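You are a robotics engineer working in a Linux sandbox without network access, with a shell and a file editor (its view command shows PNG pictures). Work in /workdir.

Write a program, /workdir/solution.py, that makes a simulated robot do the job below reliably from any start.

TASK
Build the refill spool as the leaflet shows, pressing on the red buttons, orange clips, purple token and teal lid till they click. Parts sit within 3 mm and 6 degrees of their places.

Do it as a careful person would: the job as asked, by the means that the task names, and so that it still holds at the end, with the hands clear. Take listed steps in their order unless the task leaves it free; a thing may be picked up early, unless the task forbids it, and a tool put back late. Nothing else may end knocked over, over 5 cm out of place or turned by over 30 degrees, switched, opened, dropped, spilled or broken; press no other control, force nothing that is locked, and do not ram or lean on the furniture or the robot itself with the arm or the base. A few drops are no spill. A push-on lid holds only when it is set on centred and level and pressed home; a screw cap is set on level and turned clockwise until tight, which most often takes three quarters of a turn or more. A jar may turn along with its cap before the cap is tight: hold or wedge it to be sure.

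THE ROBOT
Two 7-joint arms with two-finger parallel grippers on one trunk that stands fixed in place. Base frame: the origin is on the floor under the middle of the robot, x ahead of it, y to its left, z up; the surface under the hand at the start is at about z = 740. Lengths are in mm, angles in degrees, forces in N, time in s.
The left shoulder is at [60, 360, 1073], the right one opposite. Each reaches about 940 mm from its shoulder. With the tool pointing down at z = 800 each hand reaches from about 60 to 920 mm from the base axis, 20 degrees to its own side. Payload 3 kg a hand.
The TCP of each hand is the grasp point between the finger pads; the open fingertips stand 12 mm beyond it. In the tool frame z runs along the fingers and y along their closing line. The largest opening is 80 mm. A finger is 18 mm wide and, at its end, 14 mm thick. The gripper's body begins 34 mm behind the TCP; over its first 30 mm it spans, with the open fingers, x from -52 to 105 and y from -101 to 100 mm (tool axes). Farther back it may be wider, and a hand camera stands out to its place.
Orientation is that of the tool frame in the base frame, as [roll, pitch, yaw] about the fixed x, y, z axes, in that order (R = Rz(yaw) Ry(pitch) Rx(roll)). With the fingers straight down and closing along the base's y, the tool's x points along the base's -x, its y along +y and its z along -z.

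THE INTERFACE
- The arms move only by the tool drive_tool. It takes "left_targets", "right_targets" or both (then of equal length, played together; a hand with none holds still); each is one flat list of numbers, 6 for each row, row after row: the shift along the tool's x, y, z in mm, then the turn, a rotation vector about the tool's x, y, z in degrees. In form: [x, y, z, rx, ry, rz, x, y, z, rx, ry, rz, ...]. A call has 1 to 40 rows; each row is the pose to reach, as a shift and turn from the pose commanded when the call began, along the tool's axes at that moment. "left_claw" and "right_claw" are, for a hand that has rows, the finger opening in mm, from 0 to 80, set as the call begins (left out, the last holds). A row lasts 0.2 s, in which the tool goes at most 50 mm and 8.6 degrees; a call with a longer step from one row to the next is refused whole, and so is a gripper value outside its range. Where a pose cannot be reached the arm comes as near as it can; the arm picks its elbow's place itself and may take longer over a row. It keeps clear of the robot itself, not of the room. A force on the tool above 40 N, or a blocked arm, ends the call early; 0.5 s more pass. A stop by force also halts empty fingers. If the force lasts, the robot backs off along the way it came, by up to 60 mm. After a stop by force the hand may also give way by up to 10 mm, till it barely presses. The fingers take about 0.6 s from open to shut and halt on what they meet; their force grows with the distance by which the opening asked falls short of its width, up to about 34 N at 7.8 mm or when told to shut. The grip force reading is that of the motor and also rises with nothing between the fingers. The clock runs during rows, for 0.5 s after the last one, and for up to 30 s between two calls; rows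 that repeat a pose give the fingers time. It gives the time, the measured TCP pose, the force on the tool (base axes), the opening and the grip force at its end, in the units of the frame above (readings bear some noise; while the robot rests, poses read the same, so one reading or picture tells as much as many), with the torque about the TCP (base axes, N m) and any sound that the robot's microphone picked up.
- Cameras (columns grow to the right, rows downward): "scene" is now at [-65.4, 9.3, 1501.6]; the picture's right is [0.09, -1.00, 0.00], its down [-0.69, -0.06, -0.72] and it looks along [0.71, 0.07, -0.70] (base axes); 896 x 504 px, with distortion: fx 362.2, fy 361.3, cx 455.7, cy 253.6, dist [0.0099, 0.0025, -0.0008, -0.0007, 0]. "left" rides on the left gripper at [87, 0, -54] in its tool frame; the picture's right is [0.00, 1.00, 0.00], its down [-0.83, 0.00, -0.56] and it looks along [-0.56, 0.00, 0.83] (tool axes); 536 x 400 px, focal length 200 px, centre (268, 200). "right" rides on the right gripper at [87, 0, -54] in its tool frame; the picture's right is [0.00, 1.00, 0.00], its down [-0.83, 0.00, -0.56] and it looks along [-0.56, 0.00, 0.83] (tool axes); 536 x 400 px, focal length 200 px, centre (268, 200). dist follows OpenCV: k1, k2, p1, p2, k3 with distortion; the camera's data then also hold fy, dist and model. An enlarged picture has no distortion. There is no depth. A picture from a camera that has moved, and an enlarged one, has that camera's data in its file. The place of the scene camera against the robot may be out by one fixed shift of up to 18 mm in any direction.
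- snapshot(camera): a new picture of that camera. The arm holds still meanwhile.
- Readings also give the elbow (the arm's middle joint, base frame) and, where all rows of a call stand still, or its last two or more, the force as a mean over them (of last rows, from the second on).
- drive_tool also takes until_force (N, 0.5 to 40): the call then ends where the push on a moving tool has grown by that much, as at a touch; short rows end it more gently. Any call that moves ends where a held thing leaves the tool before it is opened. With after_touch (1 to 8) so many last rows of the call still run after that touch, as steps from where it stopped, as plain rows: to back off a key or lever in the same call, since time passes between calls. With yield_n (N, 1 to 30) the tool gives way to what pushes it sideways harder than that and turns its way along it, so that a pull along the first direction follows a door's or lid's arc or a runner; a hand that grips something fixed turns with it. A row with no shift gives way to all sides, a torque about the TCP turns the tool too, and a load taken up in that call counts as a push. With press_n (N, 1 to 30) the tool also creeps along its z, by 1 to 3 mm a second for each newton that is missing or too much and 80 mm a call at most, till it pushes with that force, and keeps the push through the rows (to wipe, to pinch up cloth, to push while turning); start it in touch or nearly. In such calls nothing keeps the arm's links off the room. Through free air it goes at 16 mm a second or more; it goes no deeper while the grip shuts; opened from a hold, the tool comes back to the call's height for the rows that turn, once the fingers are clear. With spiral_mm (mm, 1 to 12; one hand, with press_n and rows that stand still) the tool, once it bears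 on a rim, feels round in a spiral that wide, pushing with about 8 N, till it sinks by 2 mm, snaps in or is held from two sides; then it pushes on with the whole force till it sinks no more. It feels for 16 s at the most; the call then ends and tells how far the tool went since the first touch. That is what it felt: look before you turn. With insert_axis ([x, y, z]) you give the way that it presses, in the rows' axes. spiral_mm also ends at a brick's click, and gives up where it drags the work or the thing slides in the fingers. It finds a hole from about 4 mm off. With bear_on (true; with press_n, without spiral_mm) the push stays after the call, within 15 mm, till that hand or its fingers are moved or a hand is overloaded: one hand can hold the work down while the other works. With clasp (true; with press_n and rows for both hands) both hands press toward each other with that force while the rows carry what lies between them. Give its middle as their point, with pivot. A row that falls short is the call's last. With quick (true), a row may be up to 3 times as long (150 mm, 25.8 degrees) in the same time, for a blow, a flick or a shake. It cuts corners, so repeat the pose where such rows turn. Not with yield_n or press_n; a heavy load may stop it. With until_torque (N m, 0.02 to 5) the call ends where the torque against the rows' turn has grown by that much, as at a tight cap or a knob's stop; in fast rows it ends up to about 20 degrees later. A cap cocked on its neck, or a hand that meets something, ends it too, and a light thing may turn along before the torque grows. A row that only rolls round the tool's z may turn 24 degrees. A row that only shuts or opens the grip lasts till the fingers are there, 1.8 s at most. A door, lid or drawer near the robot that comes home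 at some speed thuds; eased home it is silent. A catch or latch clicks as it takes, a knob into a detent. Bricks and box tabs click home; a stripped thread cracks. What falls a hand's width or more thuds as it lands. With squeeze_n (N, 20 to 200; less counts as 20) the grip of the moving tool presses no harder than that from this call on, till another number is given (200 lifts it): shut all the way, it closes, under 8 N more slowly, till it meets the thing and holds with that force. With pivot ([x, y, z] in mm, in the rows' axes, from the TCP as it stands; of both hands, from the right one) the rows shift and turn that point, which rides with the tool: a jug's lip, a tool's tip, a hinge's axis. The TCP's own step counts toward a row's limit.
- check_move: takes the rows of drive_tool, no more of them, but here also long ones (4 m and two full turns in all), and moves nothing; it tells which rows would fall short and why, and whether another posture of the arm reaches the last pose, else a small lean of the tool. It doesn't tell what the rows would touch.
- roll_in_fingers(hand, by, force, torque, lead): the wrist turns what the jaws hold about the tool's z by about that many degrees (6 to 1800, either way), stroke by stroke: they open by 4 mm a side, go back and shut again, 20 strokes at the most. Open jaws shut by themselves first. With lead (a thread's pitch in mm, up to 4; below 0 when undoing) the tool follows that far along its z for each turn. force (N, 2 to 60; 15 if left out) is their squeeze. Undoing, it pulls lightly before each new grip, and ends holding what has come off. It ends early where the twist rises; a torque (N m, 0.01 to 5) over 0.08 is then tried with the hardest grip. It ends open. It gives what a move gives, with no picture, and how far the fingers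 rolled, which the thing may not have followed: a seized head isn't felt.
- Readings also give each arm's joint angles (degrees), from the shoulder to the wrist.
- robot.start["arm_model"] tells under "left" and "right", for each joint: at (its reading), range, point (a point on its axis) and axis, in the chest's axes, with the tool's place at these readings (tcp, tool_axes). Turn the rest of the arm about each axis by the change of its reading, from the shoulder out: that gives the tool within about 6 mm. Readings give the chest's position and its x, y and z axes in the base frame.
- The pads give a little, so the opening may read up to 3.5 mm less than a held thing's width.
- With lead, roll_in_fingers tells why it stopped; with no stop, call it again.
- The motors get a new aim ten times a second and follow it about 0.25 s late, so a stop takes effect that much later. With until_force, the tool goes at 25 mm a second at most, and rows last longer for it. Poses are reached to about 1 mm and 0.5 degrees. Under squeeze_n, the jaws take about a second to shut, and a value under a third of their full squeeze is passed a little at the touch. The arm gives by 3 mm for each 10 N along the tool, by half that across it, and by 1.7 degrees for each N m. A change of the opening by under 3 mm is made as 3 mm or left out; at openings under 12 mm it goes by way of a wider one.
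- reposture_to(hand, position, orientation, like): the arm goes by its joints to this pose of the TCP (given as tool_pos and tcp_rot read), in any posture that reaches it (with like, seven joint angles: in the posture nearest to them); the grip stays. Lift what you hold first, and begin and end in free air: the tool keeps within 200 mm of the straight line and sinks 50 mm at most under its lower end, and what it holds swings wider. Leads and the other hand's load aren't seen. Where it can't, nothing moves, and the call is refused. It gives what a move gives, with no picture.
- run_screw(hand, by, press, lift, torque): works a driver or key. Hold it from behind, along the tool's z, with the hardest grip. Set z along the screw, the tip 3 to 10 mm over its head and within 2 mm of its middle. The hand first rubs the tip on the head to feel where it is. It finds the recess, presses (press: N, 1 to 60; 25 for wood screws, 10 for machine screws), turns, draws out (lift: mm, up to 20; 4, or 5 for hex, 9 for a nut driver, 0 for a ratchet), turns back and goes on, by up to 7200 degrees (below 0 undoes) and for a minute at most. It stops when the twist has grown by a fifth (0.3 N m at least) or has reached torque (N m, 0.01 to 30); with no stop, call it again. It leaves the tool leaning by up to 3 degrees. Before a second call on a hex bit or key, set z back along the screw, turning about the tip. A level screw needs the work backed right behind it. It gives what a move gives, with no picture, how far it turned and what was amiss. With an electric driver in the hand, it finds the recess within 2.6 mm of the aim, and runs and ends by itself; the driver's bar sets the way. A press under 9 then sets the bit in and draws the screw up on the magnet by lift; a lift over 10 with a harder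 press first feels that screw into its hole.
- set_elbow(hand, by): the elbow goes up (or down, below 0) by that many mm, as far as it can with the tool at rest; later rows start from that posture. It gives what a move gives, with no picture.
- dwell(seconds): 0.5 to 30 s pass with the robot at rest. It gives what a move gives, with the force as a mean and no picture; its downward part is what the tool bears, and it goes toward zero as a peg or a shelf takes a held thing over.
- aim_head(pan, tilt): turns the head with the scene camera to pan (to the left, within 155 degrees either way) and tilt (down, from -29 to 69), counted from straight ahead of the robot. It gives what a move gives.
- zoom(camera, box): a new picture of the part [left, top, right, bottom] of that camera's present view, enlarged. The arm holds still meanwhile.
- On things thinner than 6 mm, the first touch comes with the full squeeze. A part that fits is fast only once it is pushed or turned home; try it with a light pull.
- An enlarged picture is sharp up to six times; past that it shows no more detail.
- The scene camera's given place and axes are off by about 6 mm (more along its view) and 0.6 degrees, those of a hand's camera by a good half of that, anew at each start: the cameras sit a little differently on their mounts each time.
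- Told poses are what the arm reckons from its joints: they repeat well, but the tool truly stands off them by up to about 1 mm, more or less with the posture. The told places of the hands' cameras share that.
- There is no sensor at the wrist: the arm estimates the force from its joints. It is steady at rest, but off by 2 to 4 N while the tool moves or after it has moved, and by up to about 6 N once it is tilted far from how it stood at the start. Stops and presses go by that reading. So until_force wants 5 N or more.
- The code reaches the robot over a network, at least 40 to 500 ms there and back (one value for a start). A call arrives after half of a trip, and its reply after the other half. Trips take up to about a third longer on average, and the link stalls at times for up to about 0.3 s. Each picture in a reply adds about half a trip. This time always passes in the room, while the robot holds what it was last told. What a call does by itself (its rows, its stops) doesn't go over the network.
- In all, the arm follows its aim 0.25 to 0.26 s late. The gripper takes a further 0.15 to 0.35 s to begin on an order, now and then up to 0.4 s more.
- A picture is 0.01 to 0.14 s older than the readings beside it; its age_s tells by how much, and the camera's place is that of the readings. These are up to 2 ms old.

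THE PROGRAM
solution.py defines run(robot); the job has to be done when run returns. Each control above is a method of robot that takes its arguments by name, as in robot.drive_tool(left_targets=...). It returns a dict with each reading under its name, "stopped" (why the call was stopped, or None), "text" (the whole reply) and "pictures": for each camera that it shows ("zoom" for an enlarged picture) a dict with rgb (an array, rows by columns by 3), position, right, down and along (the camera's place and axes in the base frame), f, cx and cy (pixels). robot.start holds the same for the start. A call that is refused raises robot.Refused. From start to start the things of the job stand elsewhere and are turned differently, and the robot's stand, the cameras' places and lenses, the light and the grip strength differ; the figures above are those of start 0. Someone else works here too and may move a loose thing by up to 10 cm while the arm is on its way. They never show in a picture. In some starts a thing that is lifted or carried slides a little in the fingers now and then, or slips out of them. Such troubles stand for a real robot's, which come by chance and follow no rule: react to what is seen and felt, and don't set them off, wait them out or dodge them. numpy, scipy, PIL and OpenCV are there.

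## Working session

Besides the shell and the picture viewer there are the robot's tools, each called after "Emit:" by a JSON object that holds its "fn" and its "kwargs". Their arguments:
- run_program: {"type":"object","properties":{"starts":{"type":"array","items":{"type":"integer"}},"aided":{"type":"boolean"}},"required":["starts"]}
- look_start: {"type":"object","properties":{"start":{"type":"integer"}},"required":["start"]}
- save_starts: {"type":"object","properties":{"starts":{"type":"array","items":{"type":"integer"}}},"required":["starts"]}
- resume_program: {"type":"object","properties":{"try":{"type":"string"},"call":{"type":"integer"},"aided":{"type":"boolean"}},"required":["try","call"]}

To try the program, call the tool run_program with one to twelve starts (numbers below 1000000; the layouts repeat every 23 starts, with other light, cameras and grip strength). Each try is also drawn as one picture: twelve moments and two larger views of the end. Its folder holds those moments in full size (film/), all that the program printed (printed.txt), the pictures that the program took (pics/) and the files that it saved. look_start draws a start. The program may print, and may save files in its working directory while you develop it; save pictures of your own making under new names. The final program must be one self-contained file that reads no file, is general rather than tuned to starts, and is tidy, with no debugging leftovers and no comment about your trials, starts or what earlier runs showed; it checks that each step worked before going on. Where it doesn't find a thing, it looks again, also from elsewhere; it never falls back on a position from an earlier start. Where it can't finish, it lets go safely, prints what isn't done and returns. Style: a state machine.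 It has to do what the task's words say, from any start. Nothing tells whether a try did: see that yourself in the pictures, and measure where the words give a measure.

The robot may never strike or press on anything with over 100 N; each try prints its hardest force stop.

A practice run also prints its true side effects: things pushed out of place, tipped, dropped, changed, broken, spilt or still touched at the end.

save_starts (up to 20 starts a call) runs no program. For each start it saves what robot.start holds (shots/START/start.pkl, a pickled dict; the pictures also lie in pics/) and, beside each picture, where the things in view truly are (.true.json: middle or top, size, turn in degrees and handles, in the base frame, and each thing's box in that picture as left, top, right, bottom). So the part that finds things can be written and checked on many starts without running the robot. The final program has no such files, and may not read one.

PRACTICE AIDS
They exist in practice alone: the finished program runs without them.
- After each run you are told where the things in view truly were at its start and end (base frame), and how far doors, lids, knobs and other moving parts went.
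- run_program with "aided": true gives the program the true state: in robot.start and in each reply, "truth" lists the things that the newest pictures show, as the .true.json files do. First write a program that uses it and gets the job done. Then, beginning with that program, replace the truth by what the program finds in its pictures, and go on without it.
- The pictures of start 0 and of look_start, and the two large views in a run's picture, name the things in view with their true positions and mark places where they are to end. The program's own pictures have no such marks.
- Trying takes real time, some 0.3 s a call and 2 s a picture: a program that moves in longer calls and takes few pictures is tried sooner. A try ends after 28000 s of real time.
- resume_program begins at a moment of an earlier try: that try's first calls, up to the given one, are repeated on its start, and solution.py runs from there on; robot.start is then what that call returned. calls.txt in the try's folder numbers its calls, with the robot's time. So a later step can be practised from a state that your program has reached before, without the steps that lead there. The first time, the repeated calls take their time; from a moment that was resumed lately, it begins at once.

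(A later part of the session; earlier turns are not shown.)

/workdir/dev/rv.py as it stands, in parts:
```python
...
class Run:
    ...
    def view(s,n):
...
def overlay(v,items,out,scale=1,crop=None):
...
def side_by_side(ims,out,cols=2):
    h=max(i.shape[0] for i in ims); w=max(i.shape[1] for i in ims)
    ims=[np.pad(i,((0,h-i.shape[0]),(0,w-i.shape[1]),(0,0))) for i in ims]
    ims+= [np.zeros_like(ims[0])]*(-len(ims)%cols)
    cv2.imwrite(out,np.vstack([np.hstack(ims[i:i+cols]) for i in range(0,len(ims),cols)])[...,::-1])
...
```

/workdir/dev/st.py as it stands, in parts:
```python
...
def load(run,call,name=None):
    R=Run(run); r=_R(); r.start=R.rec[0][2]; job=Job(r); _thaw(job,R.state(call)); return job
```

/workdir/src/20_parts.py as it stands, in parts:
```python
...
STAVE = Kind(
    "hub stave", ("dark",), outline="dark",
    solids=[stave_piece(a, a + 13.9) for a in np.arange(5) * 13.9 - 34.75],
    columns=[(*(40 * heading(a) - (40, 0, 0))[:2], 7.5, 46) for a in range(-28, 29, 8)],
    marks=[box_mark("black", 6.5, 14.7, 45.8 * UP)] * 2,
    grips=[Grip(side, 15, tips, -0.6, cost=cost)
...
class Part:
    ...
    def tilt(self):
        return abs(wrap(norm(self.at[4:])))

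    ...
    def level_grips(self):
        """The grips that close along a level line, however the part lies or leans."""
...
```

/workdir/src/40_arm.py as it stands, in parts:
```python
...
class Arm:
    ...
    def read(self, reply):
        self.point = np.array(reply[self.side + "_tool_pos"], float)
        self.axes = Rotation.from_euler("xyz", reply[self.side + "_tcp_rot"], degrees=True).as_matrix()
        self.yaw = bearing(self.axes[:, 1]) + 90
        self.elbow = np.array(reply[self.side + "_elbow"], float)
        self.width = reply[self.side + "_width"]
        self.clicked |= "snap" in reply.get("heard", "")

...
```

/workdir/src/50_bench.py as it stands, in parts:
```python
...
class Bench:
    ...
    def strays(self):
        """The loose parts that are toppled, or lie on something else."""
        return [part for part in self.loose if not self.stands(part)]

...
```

```bash
cd /workdir; cat src/60_job.py
```

```text
# ---------------------------------------------------------------- the job

HEADROOM = 150                              # over the table, for an empty hand on its way
MOST_STEPS = 100                            # of the state machine, for any one part
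PUSHES = (15, 22, 22, 30, 30, 38, 38)       # newtons, in the order in which they are tried
SCENE_SPREAD = (15, 15, 15, 0.5, 0.5, 0.5)  # how far the cameras may sit off their told poses
HAND_SPREAD = (8, 8, 8, 0.5, 0.5, 0.5)


class State(Enum):
    MEASURE = auto()
    SURVEY = auto()
    SEARCH = auto()
    PLAN = auto()
    PICK = auto()
    SET_DOWN = auto()
    FIT = auto()
    PRESS = auto()
    CHECK = auto()
    RECOVER = auto()
    GIVE_UP = auto()
    DONE = auto()


class Job:
    def __init__(self, robot):
        self.robot = robot
        self.arms = [Arm(robot, "left"), Arm(robot, "right")]
        self.bench = Bench(self.arms)
        self.scene_mount = np.zeros(6)
        self.calibrated = False
        self.site = None            # where the spool is built
        self.move = None
        self.held = None            # the pose of the held part in the frame of the hand
        self.at_grasp = None        # a view of that part at the grasp, and its pose in the view
        self.proud = 0              # how far the part stood over its seat when it was let go
        self.presses = 0
        self.steps = 0

    def run(self):
        state = State.MEASURE
        while state is not State.DONE:
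            self.steps += 1
            if self.steps > MOST_STEPS:
                state = State.GIVE_UP
            try:
                state = getattr(self, state.name.lower())()
            except (Setback, self.robot.Refused) as setback:
                print("Setback:", setback)
                state = State.RECOVER

    # -- looking

    def travel(self, arm, at, opening=None):
        arm.travel(at, self.bench.table + HEADROOM, opening)

    def park(self):
        for arm in self.arms:
            arm.park(self.bench.table + HEADROOM)

    def scene(self):
        """The whole table as the scene camera sees it, with the arms out of the way."""
        self.park()
        whole = self.robot.start["pictures"]["scene"]
        (near, right), (far, left) = WORK_AREA + [[20, 20], [-40, -20]]
        middle = (left + right) / 2
        boxes = [zoom_box(whole, block((near, far), sides, self.bench.table + vec(0, 60)))
                 for sides in ((middle - 10, left), (right, middle + 10))]
        return mosaic([self.robot.zoom(camera="scene", box=box)["pictures"]["zoom"] for box in boxes],
                      self.scene_mount)

    @staticmethod
    def close_up(arm, part, reach):
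        levels = (0,) if part.kind.radius > 80 else (0, part.kind.height)
        return arm.picture(place(turned(*((part.kind.radius + reach, z) for z in levels)), part.at))

    def look_from(self, arm, part, yaw, height):
        """Bring the hand's camera to look down on a flange, turned by yaw from the arm's side."""
        yaw += bearing(arm.shoulder - part.at[:3])
        self.travel(arm, arm.drawn_in(looking_at(part.at[:3], yaw, height)))

    def look_round(self, point, height, reach):
        """Views of what is within reach of a point, from up to three sides."""
        self.park()
        arm, stances = self.bench.vantages(point, height)
        views = []
        for at in stances:
            self.travel(arm, at, 80)
            views.append(arm.picture(point + turned((reach, -reach / 2), (reach, reach / 2))))
            if norm((point - self.bench.base.at[:3])[:2]) < 120:
                with suppress(Setback):
                    self.measure_spool(arm)
        return views

    def measure_spool(self, arm, just_fitted=()):
        """Fix the spool's pose from where the hand is."""
        bench = self.bench
        fitted = [*bench.fitted, *just_fitted]
        level = 50 if any(part.kind is COLLAR for part in fitted) else 0
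        view = arm.picture(ring(98, level) + bench.base.at[:3])
        if self.held is not None:
            view.hide(Part(self.move.part.kind, self.in_hand()).solids(), 6)
        quality, at = locate(view, assembly(fitted), bench.base.at, 10)
        if quality < 0.4:
            raise Setback("the spool is not where it was seen")
        bench.base.at = at

    def clues(self):
        """Points where the missing part may be: by the scene camera, its seats, and a hand's tour."""
        bench = self.bench
        last, view = bench.missing.middle(), self.scene()
        with suppress(Setback):
            bench.find_spool(view, 24)
        yield from bench.leads(view)
        seats = [bench.seated(seat).middle() for seat in bench.seats_for(bench.missing.kind)]
        yield from sorted(seats, key=lambda point: norm(point - last))
        tour = block((650, 880), np.linspace(*WORK_AREA[:, 1] + (90, -90), 5), [bench.table])
        for point in [last, bench.base.at[:3], *sorted(tour, key=lambda point: norm(point - last))]:
            for view in self.look_round(point, 250, 170):
                yield from bench.leads(view)

    # -- holding

    def take_up(self, part):
        """From now on, the part's place is in doubt until it has been put somewhere."""
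        if part is not self.bench.base:
            self.bench.loose = [other for other in self.bench.loose if other is not part]
            self.bench.missing = part
        self.presses = 0
        for arm in self.arms:
            arm.clicked = False

    def clicked(self):
        return any(arm.clicked for arm in self.arms)

    def holding(self):
        width, move = self.move.arm.width, self.move
        return width > 1.5 and abs(width - move.grip.width) < (4 if move.seat else 7)

    def in_hand(self):
        """The pose of the part that is held."""
        return compose(pose(*self.move.arm.point, self.move.arm.yaw), self.held)

    def seated(self):
        """The pose that the part of the present move has in its seat."""
        return self.bench.seated(self.move.seat).at

    def stance_to_put(self, at):
        """The tool's pose that has the held part at a pose."""
        yaw = at[3] - self.held[3]
        return stance(at[:3] - spin(yaw) @ self.held[:3], yaw, self.move.lean)

    def view_of_hold(self):
        return self.close_up(self.move.arm, Part(self.move.part.kind, self.in_hand()), 8)

    def note_hold(self):
        """Keep a view of the part in the fingers, in the frame of the hand."""
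        arm, view = self.move.arm, self.view_of_hold()
        view.reframe(arm.point, arm.axes @ tool_axes(0, self.move.lean).T)
        quality, seen = refine([view], self.move.part.kind, self.held, 2, (2, 0.3, 1, 0.5, 0, 2))
        self.at_grasp = view, seen if quality > 0.5 else self.held.copy()

    def check_hold(self):
        """See that the part sits between the fingers as it did, or allow for a level slide."""
        kind, view, (first, seen) = self.move.part.kind, self.view_of_hold(), self.at_grasp
        view.position, view.axes = first.position, first.axes
        before, stayed = (Match(one, kind, seen, 6).quality(seen) for one in (first, view))
        if stayed < 0.55 * before or not self.holding():
            quality, now = refine([view], kind, seen, 4, (3, 0.5, 3, 3, 0, 3))
            slid = now - seen
            if quality < 0.55 or norm(slid[:2]) > 4 or abs(slid[5]) > 2 or not self.holding():
                raise Setback(f"the {kind.name} has slid in the fingers")
            self.held[:4] += slid[:4]

    def carry(self, end):
        """Take the held part along, till the tool is at the end stance."""
        move, arm = self.move, self.move.arm
        way = self.bench.route(move, self.held, end)
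        step = 20 if move.part.kind in (COIL, STAVE) else 30
        arm.go(way[0], step=step)
        arm.follow(way[1:], step=step)
        if arm.goal[2] > end[2] + 1:
            arm.go(end, step=step)

    def let_go(self):
        move, arm = self.move, self.move.arm
        move.part.at = self.in_hand()
        arm.set_fingers(move.opening(10))
        self.held = None
        arm.go(raised(arm.goal, 40), step=20)

    def accept(self, seat):
        """Count the missing part as fitted."""
        bench = self.bench
        bench.seats.remove(seat)
        bench.fitted.append(seat)
        bench.missing, bench.avoid, self.steps = None, [], 0
        return State.SURVEY

    # -- the states

    def measure(self):
        """Find the flanges, feel the table's height, and calibrate the three cameras on them."""
        bench = self.bench
        view = self.scene()
        bench.find_flanges(view)
        flanges = [bench.base] + bench.of_kind(COLLAR)
        seen = [(sighting(view, flange, 10)[0], flange) for flange in flanges]
        self.scene_mount = calibrate(seen, self.scene_mount, SCENE_SPREAD, (5, 5, 0, 5, 0, 0))[0]
        bench.take_stock(view)
        bench.map_table(view)
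        self.feel_table()
        for arm, flange in zip(self.arms, flanges):
            flange.at[2] = bench.table
            self.calibrate_hand(arm, flange)
        self.scene_mount = calibrate(seen, np.zeros(6), SCENE_SPREAD, np.zeros(6))[0]
        bench.loose = flanges[1:]
        self.calibrated = True
        return State.SURVEY

    def feel_table(self):
        bench = self.bench
        obstacles = bench.obstacles() + (0, 0, 25, 0)
        arm, at = bench.handiest(bench.free_spots(35, obstacles)[::3], [180], obstacles)
        self.travel(arm, raised(at, 30), opening=0)
        if not arm.lower(at[2] - 25, step=2):
            raise Setback("the table is not where it should be")
        bench.table = arm.point[2] - FINGER_TIP
        arm.go(raised(arm.goal, 30))
        arm.go(raised(arm.goal, 120), opening=80)
        if arm is not self.arms[0]:
            self.park()

    def calibrate_hand(self, arm, flange):
        sightings = []
        for yaw, height in ((0, 180), (70, 130), (0, 110), (-70, 130)):
            self.look_from(arm, flange, yaw, height)
            reach = 20 if sightings else 45
            match, at = sighting(self.close_up(arm, flange, reach), flange, reach)
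            flange.at[[0, 1, 3]] = at[[0, 1, 3]]
            sightings.append((match, flange))
        arm.mount, quality = calibrate(sightings, arm.mount, HAND_SPREAD, UPRIGHT)
        if quality < 0.5:
            raise Setback(f"the {arm.side} camera's pictures do not agree")
        self.park()

    def survey(self):
        """See where everything on the table is now."""
        bench, self.move = self.bench, None
        if bench.missing:
            return State.SEARCH
        view = self.scene()
        if not bench.strays():
            bench.find_spool(view, 115)
        bench.take_stock(view)
        bench.map_table(view)
        return State.PLAN

    def search(self):
        """Find the missing part, and go on from how it lies."""
        bench, kind, tried = self.bench, self.bench.missing.kind, []
        for point in self.clues():
            if all(norm(point - other) > 10 for other in tried):
                tried.append(point)
                part = bench.recognise(self.look_round(point, HEADROOM, kind.span + 25), point)
                if part:
                    break
        else:
            print(f"The {kind.name} is nowhere to be seen.")
            return State.GIVE_UP
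        seat, self.proud = bench.seat_of(part)
        if self.clicked() or self.proud < 2.5 and not kind.clicks:
            if self.proud > 3:
                print(f"Not done: the {kind.name} has clicked in, but does not sit true.")
            return self.accept(seat)
        if self.proud < 8 and kind.pressed and self.presses < 2:
            tops = place(ring(kind.press_radius, kind.height, 8), part.at)
            arm, at = bench.handiest(tops, range(0, 360, 30), bench.obstacles())
            self.move = Move(part, arm, None, 0, part.at, seat)
            self.park()
            self.travel(arm, raised(at, 40))
            return State.PRESS
        if bench.stands(part):
            part.at = pose(*part.at[:2], bench.table, part.at[3])
        bench.loose.append(part)
        bench.missing = None
        return State.SURVEY

    def plan(self):
        """Choose the next move: stand a stray up, get the post flange to its site, or the next step."""
        bench = self.bench
        if not bench.seats:
            return State.DONE
        kind = bench.seats[0].kind
        if self.site is None:
            self.site = bench.best_site()
        if bench.strays():
            self.move = bench.best_rescue(bench.strays()[0]) or bench.best_clearing(bench.strays()[0])
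        elif not bench.fitted and norm((self.site - bench.base.at)[:2]) > 5:
            blockers = bench.in_the_way(self.site)
            self.move = (bench.best_shift(blockers[0], self.site) if blockers
                         else bench.best_move(bench.base, self.site, MOVE_LEANS))
        elif bench.of_kind(kind):
            self.move = bench.best_step(kind)
        else:
            self.take_up(bench.seated(bench.seats[0]))
            return State.SEARCH
        if not self.move:
            self.site = None
            raise Setback("no way was found to go on")
        return State.PICK

    def pick(self):
        """Measure the part from close by, and grasp it."""
        bench, move = self.bench, self.move
        arm, part, kind = move.arm, move.part, move.part.kind
        if kind.large and move.seat:
            self.look_from(arm, bench.base, 0, 170)
            self.measure_spool(arm)
        self.travel(arm, raised(move.stance_at(part.at), 150 if kind.large else 75), move.opening(16))
        self.take_up(part)
        if bench.stands(part):
            quality, at = locate(self.close_up(arm, part, 14), kind, part.at, 12)
            if quality < 0.5:
                raise Setback(f"the {kind.name} is not where it was seen")
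            part.at = at
        grasp = move.stance_at(part.at)
        arm.go(raised(grasp, part.columns()[:, 3].max() + 24 - grasp[2]))
        if bench.stands(part) and not screened(part.at[None, :3], eye(arm.goal), bench.obstacles(part))[0]:
            quality, at = refine([self.close_up(arm, part, 8)], kind, part.at, 2, (2, 2, 0, 2, 0, 0))
            if quality < 0.3 or norm((at - part.at)[:2]) > 3:
                raise Setback(f"the {kind.name} has been moved")
        if arm.lower(grasp[2]):
            raise Setback(f"the fingers met something over the {kind.name}")
        arm.settle()
        arm.set_fingers(0)
        if not self.holding():
            arm.set_fingers(move.opening(16))
            raise Setback(f"the {kind.name} is not between the fingers")
        self.held = relative_to(pose(*arm.point, arm.yaw), part.at)
        self.held[1] = relative_to(pose(*grasp[:4]), part.at)[1]
        if kind.oblong:
            self.held[3] = -move.grip.yaw
        if not move.seat:
            return State.SET_DOWN
        self.note_hold()
        return State.FIT

    def set_down(self):
        """Put the held part on the table. One that was not upright has to be looked at again."""
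        bench, move, arm, part = self.bench, self.move, self.move.arm, self.move.part
        end = move.landing(self.held)[0]
        self.carry(raised(end, 15))
        arm.lower(end[2] - 0.5, step=2)
        self.let_go()
        if move.pitch or part.tilt() > 5:
            part.at = move.goal
        else:
            part.at = pose(*part.at[:2], bench.table, part.at[3])
            if bench.missing:
                bench.loose.append(part)
                bench.missing = None
        return State.SURVEY

    def fit(self):
        """Carry the part over its seat, feel it in, and push it on till it clicks if it has to."""
        move, arm, kind = self.move, self.move.arm, self.move.part.kind
        self.carry(raised(self.stance_to_put(self.seated()), kind.entry + (10 if kind.large else 18)))
        self.check_hold()
        if not kind.large:
            self.measure_spool(arm)
        home = self.stance_to_put(self.seated())
        enough = home[2] + (kind.entry / 2 if kind.clicks else kind.entry - 12 if kind.release else 1.5)
        arm.go(raised(home, arm.goal[2] - home[2]))
        for shift in [vec(0, 0, 0), *ring(1, 0, 4), *ring(2, 0, 6)]:
            arm.go(raised(home, kind.entry + 4) + stance(shift, 0))
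            arm.lower(home[2] + kind.release - 3, force=10, step=2)
            if kind.clicks and arm.point[2] > enough:
                arm.feel_round(3)
            self.proud = arm.point[2] - home[2]
            if arm.point[2] < enough or self.clicked():
                for force in PUSHES[:4]:
                    if kind.clicks and not self.clicked():
                        arm.push(force)
                self.let_go()
                return State.PRESS if kind.pressed else State.CHECK
            arm.go(raised(arm.goal, 5))
        raise Setback(f"the {kind.name} does not go into its place")

    def press(self):
        """Press on the part with shut fingers, till it has clicked and is felt to be home."""
        arm, kind = self.move.arm, self.move.part.kind
        self.presses += 1
        at = self.seated()
        top = at[:3] + kind.height * UP + kind.press_radius * heading(bearing(arm.point - at[:3]))
        home = stance(top + FINGER_TIP * UP, *arm.goal[3:])
        arm.go(raised(home, self.proud + 10), opening=0)
        arm.lower(home[2] - 8, step=2)

        def is_home():
            return arm.point[2] < home[2] + 3 and (self.clicked() or not kind.clicks)

        for force in PUSHES:
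            if not is_home():
                arm.push(force)
        done, proud = is_home(), arm.point[2] - home[2]
        arm.go(raised(arm.goal, 30), step=20)
        if not done or proud < -3:
            raise Setback(f"the {kind.name} is not home, by {proud:.1f} mm")
        return State.CHECK

    def check(self):
        """Look at the part in its seat."""
        bench, arm, seat, kind = self.bench, self.move.arm, self.move.seat, self.move.part.kind
        over = stance(self.seated()[:3] + (kind.height + (130 if kind.large else 75)) * UP, arm.goal[3])
        arm.go(arm.drawn_in(over), opening=80)
        self.measure_spool(arm, [seat])
        view = self.close_up(arm, bench.seated(seat), 8)
        bench.shield(view, kind)
        quality, at = refine([view], kind, self.seated(), 3, (3, 3, 0, 6, 0, 0))
        if quality < 0.4 or bench.seat_of(Part(kind, at))[1] > 1:
            raise Setback(f"the {kind.name} is not seen to sit true")
        return self.accept(seat)

    def recover(self):
        """See where the hands have stopped, and put a part that is still held back on the table."""
        bench, move = self.bench, self.move
        for arm in self.arms:
            arm.read(self.robot.dwell(seconds=0.5))
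            arm.resume()
        if move and move.grip:
            bench.avoid.append((move.arm, move.stance_at(move.part.at)[3]))
        if self.held is not None:
            if move.arm.width > 1.5 and not move.arm.slipped and not self.clicked():
                goal = move.part.at if bench.stands(move.part) else move.goal
                self.move = Move(move.part, move.arm, move.grip, move.lean, goal)
                return State.SET_DOWN
            move.part.at = pose(*self.in_hand()[:2], bench.table, self.in_hand()[3])
            self.held = None
            move.arm.set_fingers(move.opening(16))
        return State.SURVEY if self.calibrated else State.MEASURE

    def give_up(self):
        print("Not done:", ", ".join(seat.kind.name for seat in self.bench.seats))
        with suppress(Setback, self.robot.Refused):
            if self.held is not None:
                self.move.arm.lower(self.bench.table + FINGER_TIP)
                self.let_go()
            self.park()
        return State.DONE


def run(robot):
    Job(robot).run()
```

```bash
cd /workdir; cat dev/wrap.py; cat dev/ed.py; cat dev/st.py; cat dev/rv.py; cat dev/x_drop.py; cat dev/lg.sh; cat dev/sb.sh; ls runs | tail -20; nproc
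```

```text
# ======================= development only =======================
import pickle as _pk, time as _tm, traceback as _tb, sys as _sys
np.set_printoptions(precision=2, suppress=True, linewidth=200)
_LOG = open("log.txt", "w")
def _log(*a):
    print(*a, file=_LOG, flush=True)

def _strip(r):
    r = dict(r)
    if "pictures" in r:
        r["pictures"] = {k: {a: b for a, b in v.items() if a != "rgb"} for k, v in r["pictures"].items()}
    return r

class _Recorder:
    def __init__(s, robot):
        s.robot, s.start, s.Refused, s.n, s.t = robot, robot.start, robot.Refused, 0, 0
        s.f = open("rec.pkl", "wb"); _pk.dump(("start", {}, _strip(robot.start)), s.f)
        if _RESUME:
            s.n = _pk.loads(_RESUME)[2]
            for _ in range(s.n): _pk.dump(("start", {}, _strip(robot.start)), s.f)
    def __getattr__(s, name):
        def call(**k):
            r = getattr(s.robot, name)(**k); s.n += 1
            _pk.dump((name, k, _strip(r)), s.f); s.f.flush()
            s.t = r.get("t", s.t)
            if name == "zoom": _log(f"    #{s.n} zoom", k["camera"], k["box"])
            else:
                side = "left" if "left_targets" in k or k.get("hand") == "left" else "right"
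                extra = [l for l in r["text"].split("\n") if not l.startswith(("t:", "left", "right", "chest", "head", "stops so"))]
                _log(f"    #{s.n} t{s.t:.0f} {side[0]} n{len(k.get(side + '_targets', [])) // 6}", {a: b for a, b in k.items() if "targets" not in a} or "",
                     np.array(r[side + "_tool_pos"]), "yaw%.1f" % r[side + "_tcp_rot"][2], "F", np.array(r[side + "_contact_force"]), "w", r[side + "_width"], "el%.0f" % r[side + "_elbow"][2], " ".join(extra).replace("the force on the tool changed by as much as was asked", "FORCE")[:330])
            return r
        return call

def _trace(owner, name, show):
    fn = getattr(owner, name) if isinstance(owner, type) else owner[name]
    def wrapped(*a, **k):
        t = _tm.process_time(); r = fn(*a, **k); msg = show(a, r)
        if msg: _log(f"  {name}:", msg, "(%.1fs)" % (_tm.process_time() - t) if _tm.process_time() - t > 1 else "")
        return r
    setattr(owner, name, wrapped) if isinstance(owner, type) else owner.__setitem__(name, wrapped)

def _fmt_move(m):
    return m and f"{m.part.kind.name} {m.part.at[:4]} {m.arm.side} grip({m.grip.yaw},{m.grip.x:.0f},{m.grip.y:.0f}) w{m.grip.width:.0f} lean {m.lean}{m.pitch:+.0f} -> {m.goal[:4]} seat={m.seat is not None} cost {m.cost:.1f}"
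_trace(globals(), "orient", lambda a, r: f"{a[1].name} q{r[0]:.2f} {r[1][:4]}")
_trace(globals(), "locate", lambda a, r: _sys._getframe(2).f_code.co_name not in ("orient", "<listcomp>", "<genexpr>") and f"{a[1].name} q{r[0]:.2f} {r[1][:4]} d {(r[1] - a[2])[:4]}")
_trace(globals(), "refine", lambda a, r: _sys._getframe(2).f_code.co_name not in ("orient", "locate", "<genexpr>", "take_stock", "resting_poses") and f"{a[1].name} q{r[0]:.2f} {r[1]} d {(r[1] - a[2])}")
_trace(globals(), "calibrate", lambda a, r: f"{r[0]} q{r[1]:.2f} {[p.at[:4] for p in dict.fromkeys(p for _, p in a[0])]}")
_trace(Bench, "take_stock", lambda a, r: " ".join(f"{p.kind.name.split()[-1][:4]}({p.at[0]:.0f},{p.at[1]:.0f},{p.at[3]:.0f})" for p in a[0].loose))
_trace(Bench, "best_site", lambda a, r: f"{r[:4]}")
_trace(Bench, "map_table", lambda a, r: f"{len(a[0].others)} tops {np.unique(a[0].others[:, 3] - a[0].table)}")
_trace(Job, "plan", lambda a, r: f"{r} {_fmt_move(a[0].move)}")
_quality = Match.quality
def _q(m, at):
    q = _quality(m, at)
    if "check_hold" in (_sys._getframe(1).f_code.co_name, _sys._getframe(2).f_code.co_name) and _sys._getframe(1).f_code.co_name != "refine": _log(f"  stayed: q{q:.2f}")
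    return q
Match.quality = _q
_trace(Job, "fit", lambda a, r: f"proud {a[0].proud:.1f}")
_trace(Bench, "leads", lambda a, r: f"{np.round(r).tolist()}")
_trace(Bench, "vantages", lambda a, r: f"{r[0].side} {np.round(r[1]).tolist()}")
_trace(Bench, "recognise", lambda a, r: f"at {a[2]} -> " + (f"{r.at} tilt {r.tilt():.0f} mid {r.middle()} q {[round(Match(v, r.kind, r.at, 2).quality(r.at), 2) for v in a[1]]} proud {a[0].seat_of(r)[1]:.1f}" if r else "None"))
_trace(Bench, "route", lambda a, r: f"lift {(r[::3, 2] + a[2][2] - a[0].table).round()} len {norm(np.diff(r[:, :2], axis=0)).sum():.0f} of {norm((r[-1] - r[0])[:2]):.0f}")
_trace(Job, "feel_table", lambda a, r: f"{a[0].bench.table:.2f}")
def _state(name):
    fn = getattr(Job, name)
    def wrapped(job):
        _log(f"== {name} #{job.robot.n} t{job.robot.t:.0f} {job.move.part.kind.name if job.move else ''}")
        if name in ("survey", "pick", "fit", "search"):
            _pk.dump((name, _freeze(job)), open(f"state_{job.robot.n}.pkl", "wb"))
        try: return fn(job)
        except Setback as e:
            _log("  SETBACK", e); raise
    setattr(Job, name, wrapped)
def _freeze(job):
    b = job.bench; P = lambda ps: [(p.kind.name, p.at) for p in ps]
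    return dict(table=b.table, border=b.border, others=b.others, base=b.base.at, loose=P(b.loose), fitted=P(b.fitted), seats=P(b.seats), scene=job.scene_mount, site=job.site,
                missing=P([b.missing] if b.missing else []), arms=[(a.mount, a.aim, a.goal) for a in job.arms])
def _thaw(job, d):
    K = {k.name: k for k in LARGEST_FIRST}; P = lambda ps: [Part(K[n], at) for n, at in ps]; b = job.bench
    b.table, b.border, b.others, b.base = d["table"], d["border"], d["others"], Part(BASE, d["base"])
    b.loose, b.fitted, b.seats = P(d["loose"]), P(d["fitted"]), P(d["seats"]); job.scene_mount, job.site = d["scene"], d["site"]
    b.missing = (P(d.get("missing", [])) + [None])[0]
    for p in b.fitted + b.seats: p.at[2] = dict(LEAFLET)[p.kind][0][2]
    for a, (m, aim, goal) in zip(job.arms, d["arms"]): a.mount, a.aim, a.goal = m, aim, goal
for _s in State:
    if _s is not State.DONE: _state(_s.name.lower())

def run(robot):
    job = Job(_Recorder(robot))
    try:
        if _RESUME:
            d, whole, _ = _pk.loads(_RESUME)
            job.robot.start = dict(robot.start, pictures={"scene": dict(whole, rgb=np.empty((504, 896, 3)))})
            _thaw(job, d); job.measure = lambda: State.SURVEY; job.calibrated = True
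        job.run()
    except Exception:
        _log(_tb.format_exc()); print(_tb.format_exc()[-900:])
    print("fitted", len(job.bench.fitted), "of 16")
    _log("END t", job.robot.t, "cpu", _tm.process_time())
def sub(f,a,b):
    f={'b':'src/10_basics.py','p':'src/20_parts.py','v':'src/30_vision.py','a':'src/40_arm.py','B':'src/50_bench.py','j':'src/60_job.py','w':'dev/wrap.py'}.get(f,f)
    s=open('/workdir/'+f).read(); assert s.count(a)==1,(f,s.count(a),a); open('/workdir/'+f,'w').write(s.replace(a,b))
def between(f,a,z,b):
    """replace from a up to (not including) z"""
    f={'b':'src/10_basics.py','p':'src/20_parts.py','v':'src/30_vision.py','a':'src/40_arm.py','B':'src/50_bench.py','j':'src/60_job.py','w':'dev/wrap.py'}.get(f,f)
    s=open('/workdir/'+f).read(); assert s.count(a)==1,(f,s.count(a),a); i=s.index(a); k=s.index(z,i+1); open('/workdir/'+f,'w').write(s[:i]+b+s[k:])
# load a job from a state file:  job=load(run,call)
exec(open('/workdir/dev/rv.py').read()); exec(open('/workdir/src/60_job.py').read())
_w=open('/workdir/dev/wrap.py').read(); exec(_w[_w.index('def _thaw'):_w.index('for _s in State')]); exec(_w[_w.index('def _fmt_move'):_w.index('_trace(globals(), "orient"')])
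class _R: pass
def load(run,call,name=None):
    R=Run(run); r=_R(); r.start=R.rec[0][2]; job=Job(r); _thaw(job,R.state(call)); return job
# helpers to replay views of a run
exec(open('/workdir/dev/lib.py').read())
exec(load_src('55'))
import os, re
np.set_printoptions(precision=2, suppress=True, linewidth=200)
KINDS={k.name:k for k in LARGEST_FIRST}
class Run:
    def __init__(s, d):
        s.d=glob.glob(f'/workdir/runs/{d}*')[0] if not os.path.isdir(d) else d
        s.rec=[]; f=open(s.d+'/rec.pkl','rb')
        while True:
            try: s.rec.append(pickle.load(f))
            except Exception: break
        files=sorted(glob.glob(s.d+'/pics/*_zoom.png'),key=lambda p:int(os.path.basename(p).split('_')[0]))
        zs=[i for i,r in enumerate(s.rec) if r[0]=='zoom']
        s.files=dict(zip(zs,files[len(files)-len(zs):]))
        s.states={int(re.findall(r'state_(\d+)',p)[0]):p for p in glob.glob(s.d+'/state_*.pkl')}
    def state(s,n):
        ks=[k for k in s.states if k<=n] or [min(s.states)]
        return pickle.load(open(s.states[max(ks)],'rb'))[1]
    def tool(s,n,side):
        for i in range(n,-1,-1):
            r=s.rec[i][2]
            if side+'_tool_pos' in r:
                return np.array(r[side+'_tool_pos'],float), Rotation.from_euler('xyz',r[side+'_tcp_rot'],degrees=True).as_matrix(), r[side+'_width']
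    def view(s,n):
        cam=s.rec[n][1]['camera']; st=s.state(n); p=pic(s.files[n])
        if cam=='scene':
            n0=n if n+1<len(s.rec) and s.rec[n+1][0]=='zoom' and s.rec[n+1][1]['camera']=='scene' else n-1
            return mosaic([pic(s.files[n0]),pic(s.files[n0+1])],st['scene'])
        point,axes,w=s.tool(n,cam)
        v=View(p,st['arms'][cam=='right'][0])
        v.hide([f@axes.T+point for f in finger_points(w)],4)
        return v
def overlay(v,items,out,scale=1,crop=None):
    im=np.clip(v.rgb,0,255).astype(np.uint8).copy()
    im[v.clear==0]=(im[v.clear==0]*0.7+(0,50,0)).astype(np.uint8)
    im=cv2.resize(im,None,fx=scale,fy=scale,interpolation=cv2.INTER_CUBIC)
    for kind,at in items:
        pts,nor,t=edges(v,kind,at); m=Match(v,kind,at,2); near=m.good.copy(); near[near]=abs(m.misses(at))<max(1,0.4*v.pixels_per_mm(at[:3]))
        for p,g in zip(v.project(place(pts,at)),near):
            cv2.circle(im,tuple(np.round((p+.5)*scale*16-8).astype(int)),24,(0,255,0) if g else (255,255,0),-1,cv2.LINE_AA,4)
    if crop is not None: im=im[crop[1]*scale:crop[3]*scale,crop[0]*scale:crop[2]*scale]
    if out: cv2.imwrite(out,im[...,::-1])
    return im
def side_by_side(ims,out,cols=2):
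    h=max(i.shape[0] for i in ims); w=max(i.shape[1] for i in ims)
    ims=[np.pad(i,((0,h-i.shape[0]),(0,w-i.shape[1]),(0,0))) for i in ims]
    ims+= [np.zeros_like(ims[0])]*(-len(ims)%cols)
    cv2.imwrite(out,np.vstack([np.hstack(ims[i:i+cols]) for i in range(0,len(ims),cols)])[...,::-1])
def fits_in_log(R,name):
    """(call, pose, state) of the hand-camera fits of a kind in a run's log"""
    L=open(R.d+'/log.txt').read().split('\n'); out=[]; state=''
    for i,l in enumerate(L):
        if l.startswith('=='): state=l.split()[1]
        m=re.match(r'\s+#(\d+) zoom (left|right)',L[i-1])
        if m and re.match(r'\s+(locate|refine): '+name,l):
            a,d=[np.array(x.split(),float) for x in re.findall(r'\[([^\]]*)\]',l)[:2]]
            out.append((int(m.group(1)),np.r_[a,0,0][:6],np.r_[d,0,0][:6],state))
    return out
def soft(v,k,at):
    m=Match(v,k,at,0.8*v.pixels_per_mm(at[:3])); s=np.zeros(len(m.good)); s[m.good]=np.exp(-0.5*(m.misses(at)/max(0.6,0.25*v.pixels_per_mm(at[:3])))**2)
    return share(s,m.clear)
def fit_params(K,p,steps,cases,rounds=3):
    p=list(p)
    def score(p):
        k=K(*p); return np.mean([soft(v,k,refine([v],k,at,1,sp)[1]) for v,at,sp in cases])
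    best=score(p); print('start',best)
    for r in range(rounds):
        for i,s in enumerate(steps):
            for sg in (1,-1):
                while s:
                    q=list(p); q[i]+=sg*s/2**r; sc=score(q)
                    if sc>best+1e-4: best,p=sc,q
                    else: break
        print(best,np.array(p))
    return p

# experiment: let go of each part once, somewhere on its way to the spool
_rng = np.random.default_rng(int(_tm.time() * 1000) % 99991)
_dropped = {}
_carry = Job.carry
def _drop_carry(job, end):
    move, arm = job.move, job.move.arm; kind = move.part.kind
    if move.seat and _dropped.get(kind, 0) < 1 + (kind in (STAVE, BUTTON)) and _rng.random() < _CHANCE:
        _dropped[kind] = _dropped.get(kind, 0) + 1
        way = job.bench.route(move, job.held, end)
        d = norm(way[:, :2] - job.bench.base.at[:2]); near = np.flatnonzero(d < 110 + kind.radius)
        k = max(2, _rng.integers(near[0] if len(near) else 2, len(way) + 1))
        arm.go(way[0], step=30); arm.follow(way[1:k], step=30)
        _log("DROP", kind.name, "at", job.in_hand()[:3] - job.bench.base.at[:3], "k", k)
        arm.set_fingers(move.opening(16)); arm.slipped = True
        raise Setback("test drop")
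    _carry(job, end)
Job.carry = _drop_carry
_CHANCE = 0.5
#!/bin/bash
# usage: lg.sh run [from-regex [n]]
f=$(ls -d /workdir/runs/$1*)/log.txt
sed -e 's/; the commanded pose now lies on the row.s line, as far along as the tool got//' -e 's/stopped in row/stop/' -e "s/'until_force'/uf/" -e "s/'left_claw'/claw/" -e "s/'right_claw'/claw/" -e 's/  */ /g' -e 's/ el[0-9]* / /' $f | grep -v "zoom\|take_stock\|map_table\|stance_to_put" | awk -v r="${2:-.}" -v n="${3:-60}" '$0~r{p=1} p&&n-->0' | cut -c1-${W:-170}
#!/bin/bash
# usage: sb.sh run_dir [before] [after] : the log round each setback
f=/workdir/runs/$1/log.txt
sed -e 's/; the commanded pose now lies on the row.s line, as far along as the tool got//' -e 's/stopped in row/stop/' -e "s/'until_force'/uf/" -e "s/'left_claw'/claw/" -e "s/'right_claw'/claw/" -e 's/  */ /g' $f | grep -v "zoom\|take_stock\|map_table\|stance_to_put" | grep -B${2:-8} -A${3:-0} "${P:-SETBACK}" | cut -c1-${W:-200}
020_start10
020_start11
020_start23
020_start24
020_start26
020_start28
020_start4
020_start7
021_start11
022_start46
022_start47
022_start49
023_start25
023_start26
023_start27
023_start29
024_start30
024_start31
024_start32
024_start33
2
```

```bash
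cd /workdir; cp -r src /tmp/src_024; cat dev/lib.py; W=230 dev/lg.sh 024_start30 "DROP" 400 | grep -v "^ #" | head -60
```

```text
import glob, json, pickle, time, sys
SRC=sorted(glob.glob('/workdir/src/*.py'))
def load_src(upto='99'):
    return '\n'.join(open(f).read() for f in SRC if f.split('/')[-1][:2]<=upto)
def pic(path):
    import cv2, numpy as np
    d=json.load(open(path[:-4]+'.json')); d={k:(np.array(v) if isinstance(v,list) else v) for k,v in d.items()}
    d['rgb']=cv2.imread(path)[...,::-1].copy(); return d
def truth(k):
    s={}
    for cam in ('scene','left','right'):
        for t in json.load(open(f'/workdir/shots/{k}/pics/000_{cam}.true.json'))['things']: s[(t['name'],tuple(t['centre']))]=t
    return list(s.values())
DROP hub stave at [-44.79 9.83 76.9 ] k 22
 SETBACK test drop
== recover #87 t181 hub stave
== survey #90 t185 hub stave
== search #90 t185 
 locate: spool q0.95 [724.37 44.33 740. -64.34] d [-0.42 -0.63 0. 0.02] 
 leads: [[660.0, 33.0, 814.0], [644.0, 64.0, 766.0], [697.0, 20.0, 824.0]] 
 vantages: left [[705.0, 58.0, 964.0, 30.0, 0.0], [634.0, 77.0, 964.0, 120.0, 0.0], [615.0, 7.0, 964.0, 210.0, 0.0]] 
 locate: spool q0.93 [723.75 45.32 740. -64.32] d [-1.03 0.35 0. 0.04] 
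 locate: spool q0.93 [723.8 45.24 740. -64.31] d [ 0.05 -0.08 0. 0.01] 
 locate: spool q0.91 [723.57 45.43 740. -64.27] d [-0.24 0.19 0. 0.04] 
 recognise: at [660.24 32.53 814. ] -> None (3.0s)
 vantages: left [[689.0, 90.0, 916.0, 30.0, 0.0], [618.0, 109.0, 916.0, 120.0, 0.0], [599.0, 38.0, 916.0, 210.0, 0.0]] 
 locate: spool q0.94 [723.73 45.28 740. -64.33] d [ 0.17 -0.15 0. -0.05] 
 locate: spool q0.93 [723.85 45.19 740. -64.31] d [ 0.12 -0.09 0. 0.02] 
 locate: spool q0.91 [723.77 45.38 740. -64.28] d [-0.08 0.18 0. 0.03] 
 recognise: at [643.77 63.98 766. ] -> None 
 vantages: left [[742.0, 46.0, 974.0, 30.0, 0.0], [672.0, 65.0, 974.0, 120.0, 0.0], [653.0, -6.0, 974.0, 210.0, 0.0]] 
 locate: spool q0.93 [723.86 45.27 740. -64.32] d [ 0.09 -0.11 0. -0.04] 
 locate: spool q0.93 [723.84 44.92 740. -64.3 ] d [-0.03 -0.34 0. 0.02] 
 locate: spool q0.89 [723.5 44.92 740. -64.3 ] d [-0.33 -0. 0. 0. ] 
 recognise: at [697.39 19.85 824. ] -> None (2.9s)
 vantages: left [[735.0, 55.0, 917.0, 30.0, 0.0], [664.0, 74.0, 917.0, 120.0, 0.0], [645.0, 3.0, 917.0, 210.0, 0.0]] 
 locate: spool q0.94 [723.73 45.23 740. -64.32] d [ 0.22 0.31 0. -0.02] 
 locate: spool q0.92 [723.63 44.96 740. -64.35] d [-0.1 -0.27 0. -0.03] 
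 locate: spool q0.88 [723.78 44.92 740. -64.3 ] d [ 0.15 -0.04 0. 0.05] 
 refine: hub stave q0.13 [741.02 14.15 746.15 -58.84 1.73 -4.38] d [-0.11 5.27 2.15 5.46 1.73 -4.38] 
 refine: hub stave q0.10 [716.37 78.11 746.57 112.08 -4.83 -15.75] d [ 9.94 -2.85 2.57 -3.61 -4.83 -15.75] 
 refine: hub stave q0.10 [691.3 22.41 750.39 213.7 -8.88 -4.93] d [ 3.57 -5.17 6.39 8. -8.88 -4.93] 
 recognise: at [689.96 28.78 766.9 ] -> [740.03 16.38 752.98 493.85 -74.02 -61.65] tilt 96 mid [725.42 34.22 753.2 ] q [np.float64(0.62), np.float64(0.46), np.float64(0.88)] proud inf (2.8s)
== survey #136 t278 
== plan #140 t288 
 SETBACK no way was found to go on
== recover #140 t288 
== survey #142 t292 
== plan #144 t292 
 best_site: [723.78 44.92 740. -64.3 ] (1.3s)
 SETBACK no way was found to go on
== recover #144 t292 
== survey #146 t297 
== plan #148 t297 
 best_site: [723.78 44.92 740. -64.3 ] (1.3s)
 SETBACK no way was found to go on
== recover #148 t297 
== survey #150 t302 
== plan #152 t302 
 best_site: [723.78 44.92 740. -64.3 ] (1.3s)
 SETBACK no way was found to go on
== recover #152 t302 
== survey #154 t307 
== plan #156 t307 
 best_site: [723.78 44.92 740. -64.3 ] (1.3s)
 SETBACK no way was found to go on
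== recover #156 t307 
== survey #158 t312 
== plan #160 t312 
 best_site: [723.78 44.92 740. -64.3 ] (1.3s)
 SETBACK no way was found to go on
== recover #160 t312 
== survey #162 t317 
```

```bash
cd /workdir; cat > dev/t_post.py <<'E'
exec(open('/workdir/dev/st.py').read())
R=Run('024_start30')
print(sorted(R.states))
job=load('024_start30',136); b=job.bench
s=b.strays()[0]; print(s.at, s.tilt(), b.base.at)
ims=[]
for n in range(125,136):
    if R.rec[n][0]=='zoom' and R.rec[n][1]['camera']!='scene': 
        ims.append(overlay(R.view(n),[(STAVE,s.at)],None)); print(n)
side_by_side(ims[::2]+[overlay(R.view(92),[(STAVE,s.at)],None)[100:500,300:836]],'/tmp/a.png')
for g in s.level_grips(): print(g)
E
python3 dev/t_post.py
```

```text
[42, 44, 57, 61, 72, 76, 84, 90, 136, 142, 146, 150, 154, 158, 162, 166, 170, 174, 178, 182, 186, 190, 194, 198, 202, 206, 210, 214, 218, 222, 226, 230, 234, 238, 242, 246]
[740.03  16.38 752.98 493.85 -74.02 -61.65] 96.33096573500336 [723.78  44.92 740.   -64.3    0.     0.  ]
125
129
130
132
133
135Traceback (most recent call last):
  File "/workdir/dev/t_post.py", line 10, in <module>
    side_by_side(ims[::2]+[overlay(R.view(92),[(STAVE,s.at)],None)[100:500,300:836]],'/tmp/a.png')
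                                   ~~~~~~^^^^
  File "<string>", line 27, in view
KeyError: 'camera'
```

View /tmp/a.png

```text
The path /tmp/a.png does not exist. Please provide a valid path.
```

```bash
cd /workdir; sed -i 's/side_by_side(ims\[::2\].*/side_by_side([ims[1],ims[3],ims[5],ims[2]],"\/tmp\/a.png")/' dev/t_post.py; python3 dev/t_post.py
```

```text
[42, 44, 57, 61, 72, 76, 84, 90, 136, 142, 146, 150, 154, 158, 162, 166, 170, 174, 178, 182, 186, 190, 194, 198, 202, 206, 210, 214, 218, 222, 226, 230, 234, 238, 242, 246]
[740.03  16.38 752.98 493.85 -74.02 -61.65] 96.33096573500336 [723.78  44.92 740.   -64.3    0.     0.  ]
125
129
130
132
133
135
Grip(yaw=np.float64(-454.0565028211905), width=np.float64(45.8), tips=np.float64(23.561628911463135), x=np.float64(3.178890853881649), y=np.float64(-0.42185273326872286), cost=np.float64(1.8239700686828948))
Grip(yaw=np.float64(-634.0565028211905), width=np.float64(45.8), tips=np.float64(23.561628911463135), x=np.float64(3.178890853881649), y=np.float64(-0.42185273326872286), cost=np.float64(1.8239700686828948))
Grip(yaw=np.float64(-724.5045591783786), width=np.float64(53.69369503657175), tips=np.float64(23.561628911463135), x=np.float64(3.178890853881649), y=np.float64(-0.42185273326872286), cost=np.float64(0.7414988690262165))
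Grip(yaw=np.float64(-544.5045591783786), width=np.float64(53.69369503657175), tips=np.float64(23.561628911463135), x=np.float64(3.178890853881649), y=np.float64(-0.42185273326872286), cost=np.float64(0.7414988690262189))
```

View /tmp/a.png

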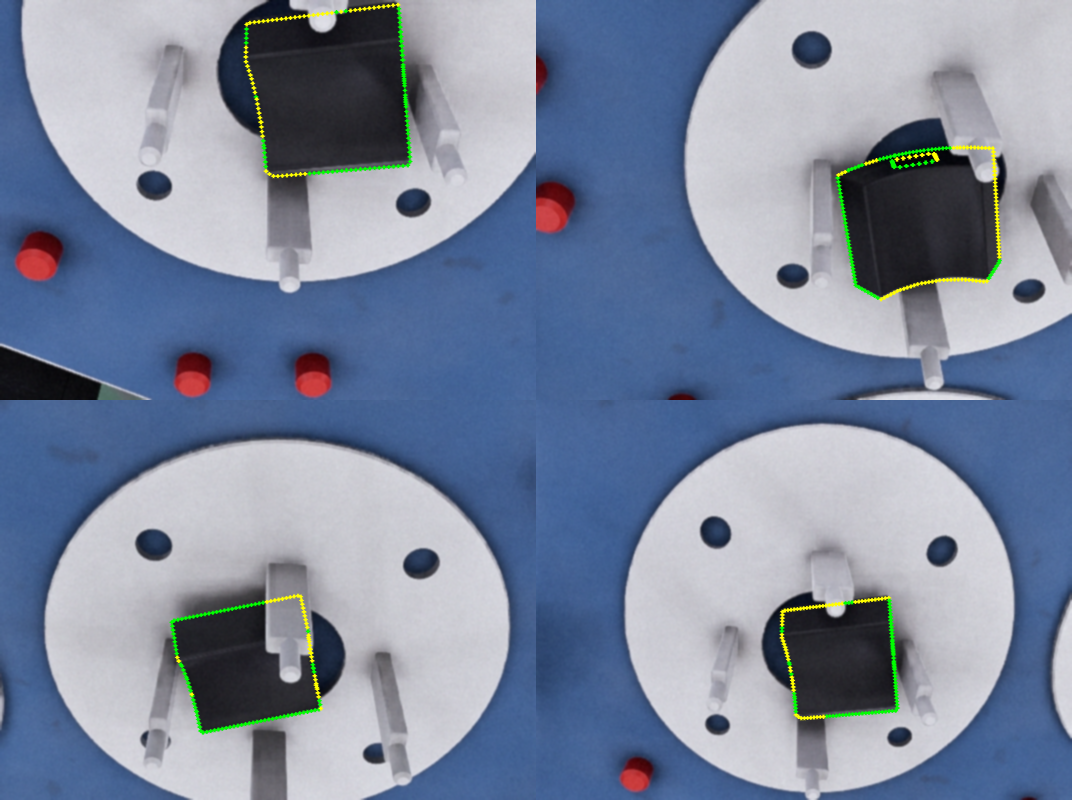

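```bash
cd /workdir; grep -n "SETBACK\|DROP\|plan:" runs/024_start31/log.txt | cut -c1-200 | awk 'NR>30' | head -70
```

```text
1092:DROP lock button at [-70.5  -58.25  72.  ] k 11
1094:  SETBACK test drop
1129:  plan: State.PICK lock button [629.44  -6.92 745.49 150.  ] left grip(-110.27781409239665,-2,-4) w15 lean 15+35 -> [620.  -75.  740.4 150. ] seat=False cost 0.0 
1169:  plan: State.PICK lock button [620.14 -77.99 753.26   0.  ] left grip(42.205101398482384,0,0) w15 lean 50-80 -> [ 665.  -135.   740.4   60. ] seat=False cost 0.0 (2.3s)
1181:  SETBACK the left hand was stopped: stopped in row 4 (left hand): the force on the tool passed its limit at 50 N (the readings are from after the stop); the commanded pose is now the measured on
1189:  SETBACK the left hand did not get where it was sent
1197:  SETBACK the left hand did not get where it was sent
1205:  SETBACK the left hand did not get where it was sent
1213:  SETBACK the left hand did not get where it was sent
1221:  SETBACK the left hand did not get where it was sent
1229:  SETBACK the left hand did not get where it was sent
1237:  SETBACK the left hand did not get where it was sent
1245:  SETBACK the left hand did not get where it was sent
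1253:  SETBACK the left hand did not get where it was sent
1261:  SETBACK the left hand did not get where it was sent
1269:  SETBACK the left hand did not get where it was sent
1277:  SETBACK the left hand did not get where it was sent
1285:  SETBACK the left hand did not get where it was sent
1293:  SETBACK the left hand did not get where it was sent
1301:  SETBACK the left hand did not get where it was sent
1309:  SETBACK the left hand did not get where it was sent
1317:  SETBACK the left hand did not get where it was sent
1325:  SETBACK the left hand did not get where it was sent
1333:  SETBACK the left hand did not get where it was sent
1341:  SETBACK the left hand did not get where it was sent
1349:  SETBACK the left hand did not get where it was sent
1357:  SETBACK the left hand did not get where it was sent
1365:  SETBACK the left hand did not get where it was sent
1373:  SETBACK the left hand did not get where it was sent
1381:  SETBACK the left hand did not get where it was sent
1389:  SETBACK the left hand did not get where it was sent
1397:  SETBACK the left hand did not get where it was sent
1405:  SETBACK the left hand did not get where it was sent
1413:  SETBACK the left hand did not get where it was sent
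1421:  SETBACK the left hand did not get where it was sent
1429:  SETBACK the left hand did not get where it was sent
1437:  SETBACK the left hand did not get where it was sent
1445:  SETBACK the left hand did not get where it was sent
1453:  SETBACK the left hand did not get where it was sent
1461:  SETBACK the left hand did not get where it was sent
1469:  SETBACK the left hand did not get where it was sent
1477:  SETBACK the left hand did not get where it was sent
1485:  SETBACK the left hand did not get where it was sent
1493:  SETBACK the left hand did not get where it was sent
1501:  SETBACK the left hand did not get where it was sent
1509:  SETBACK the left hand did not get where it was sent
```

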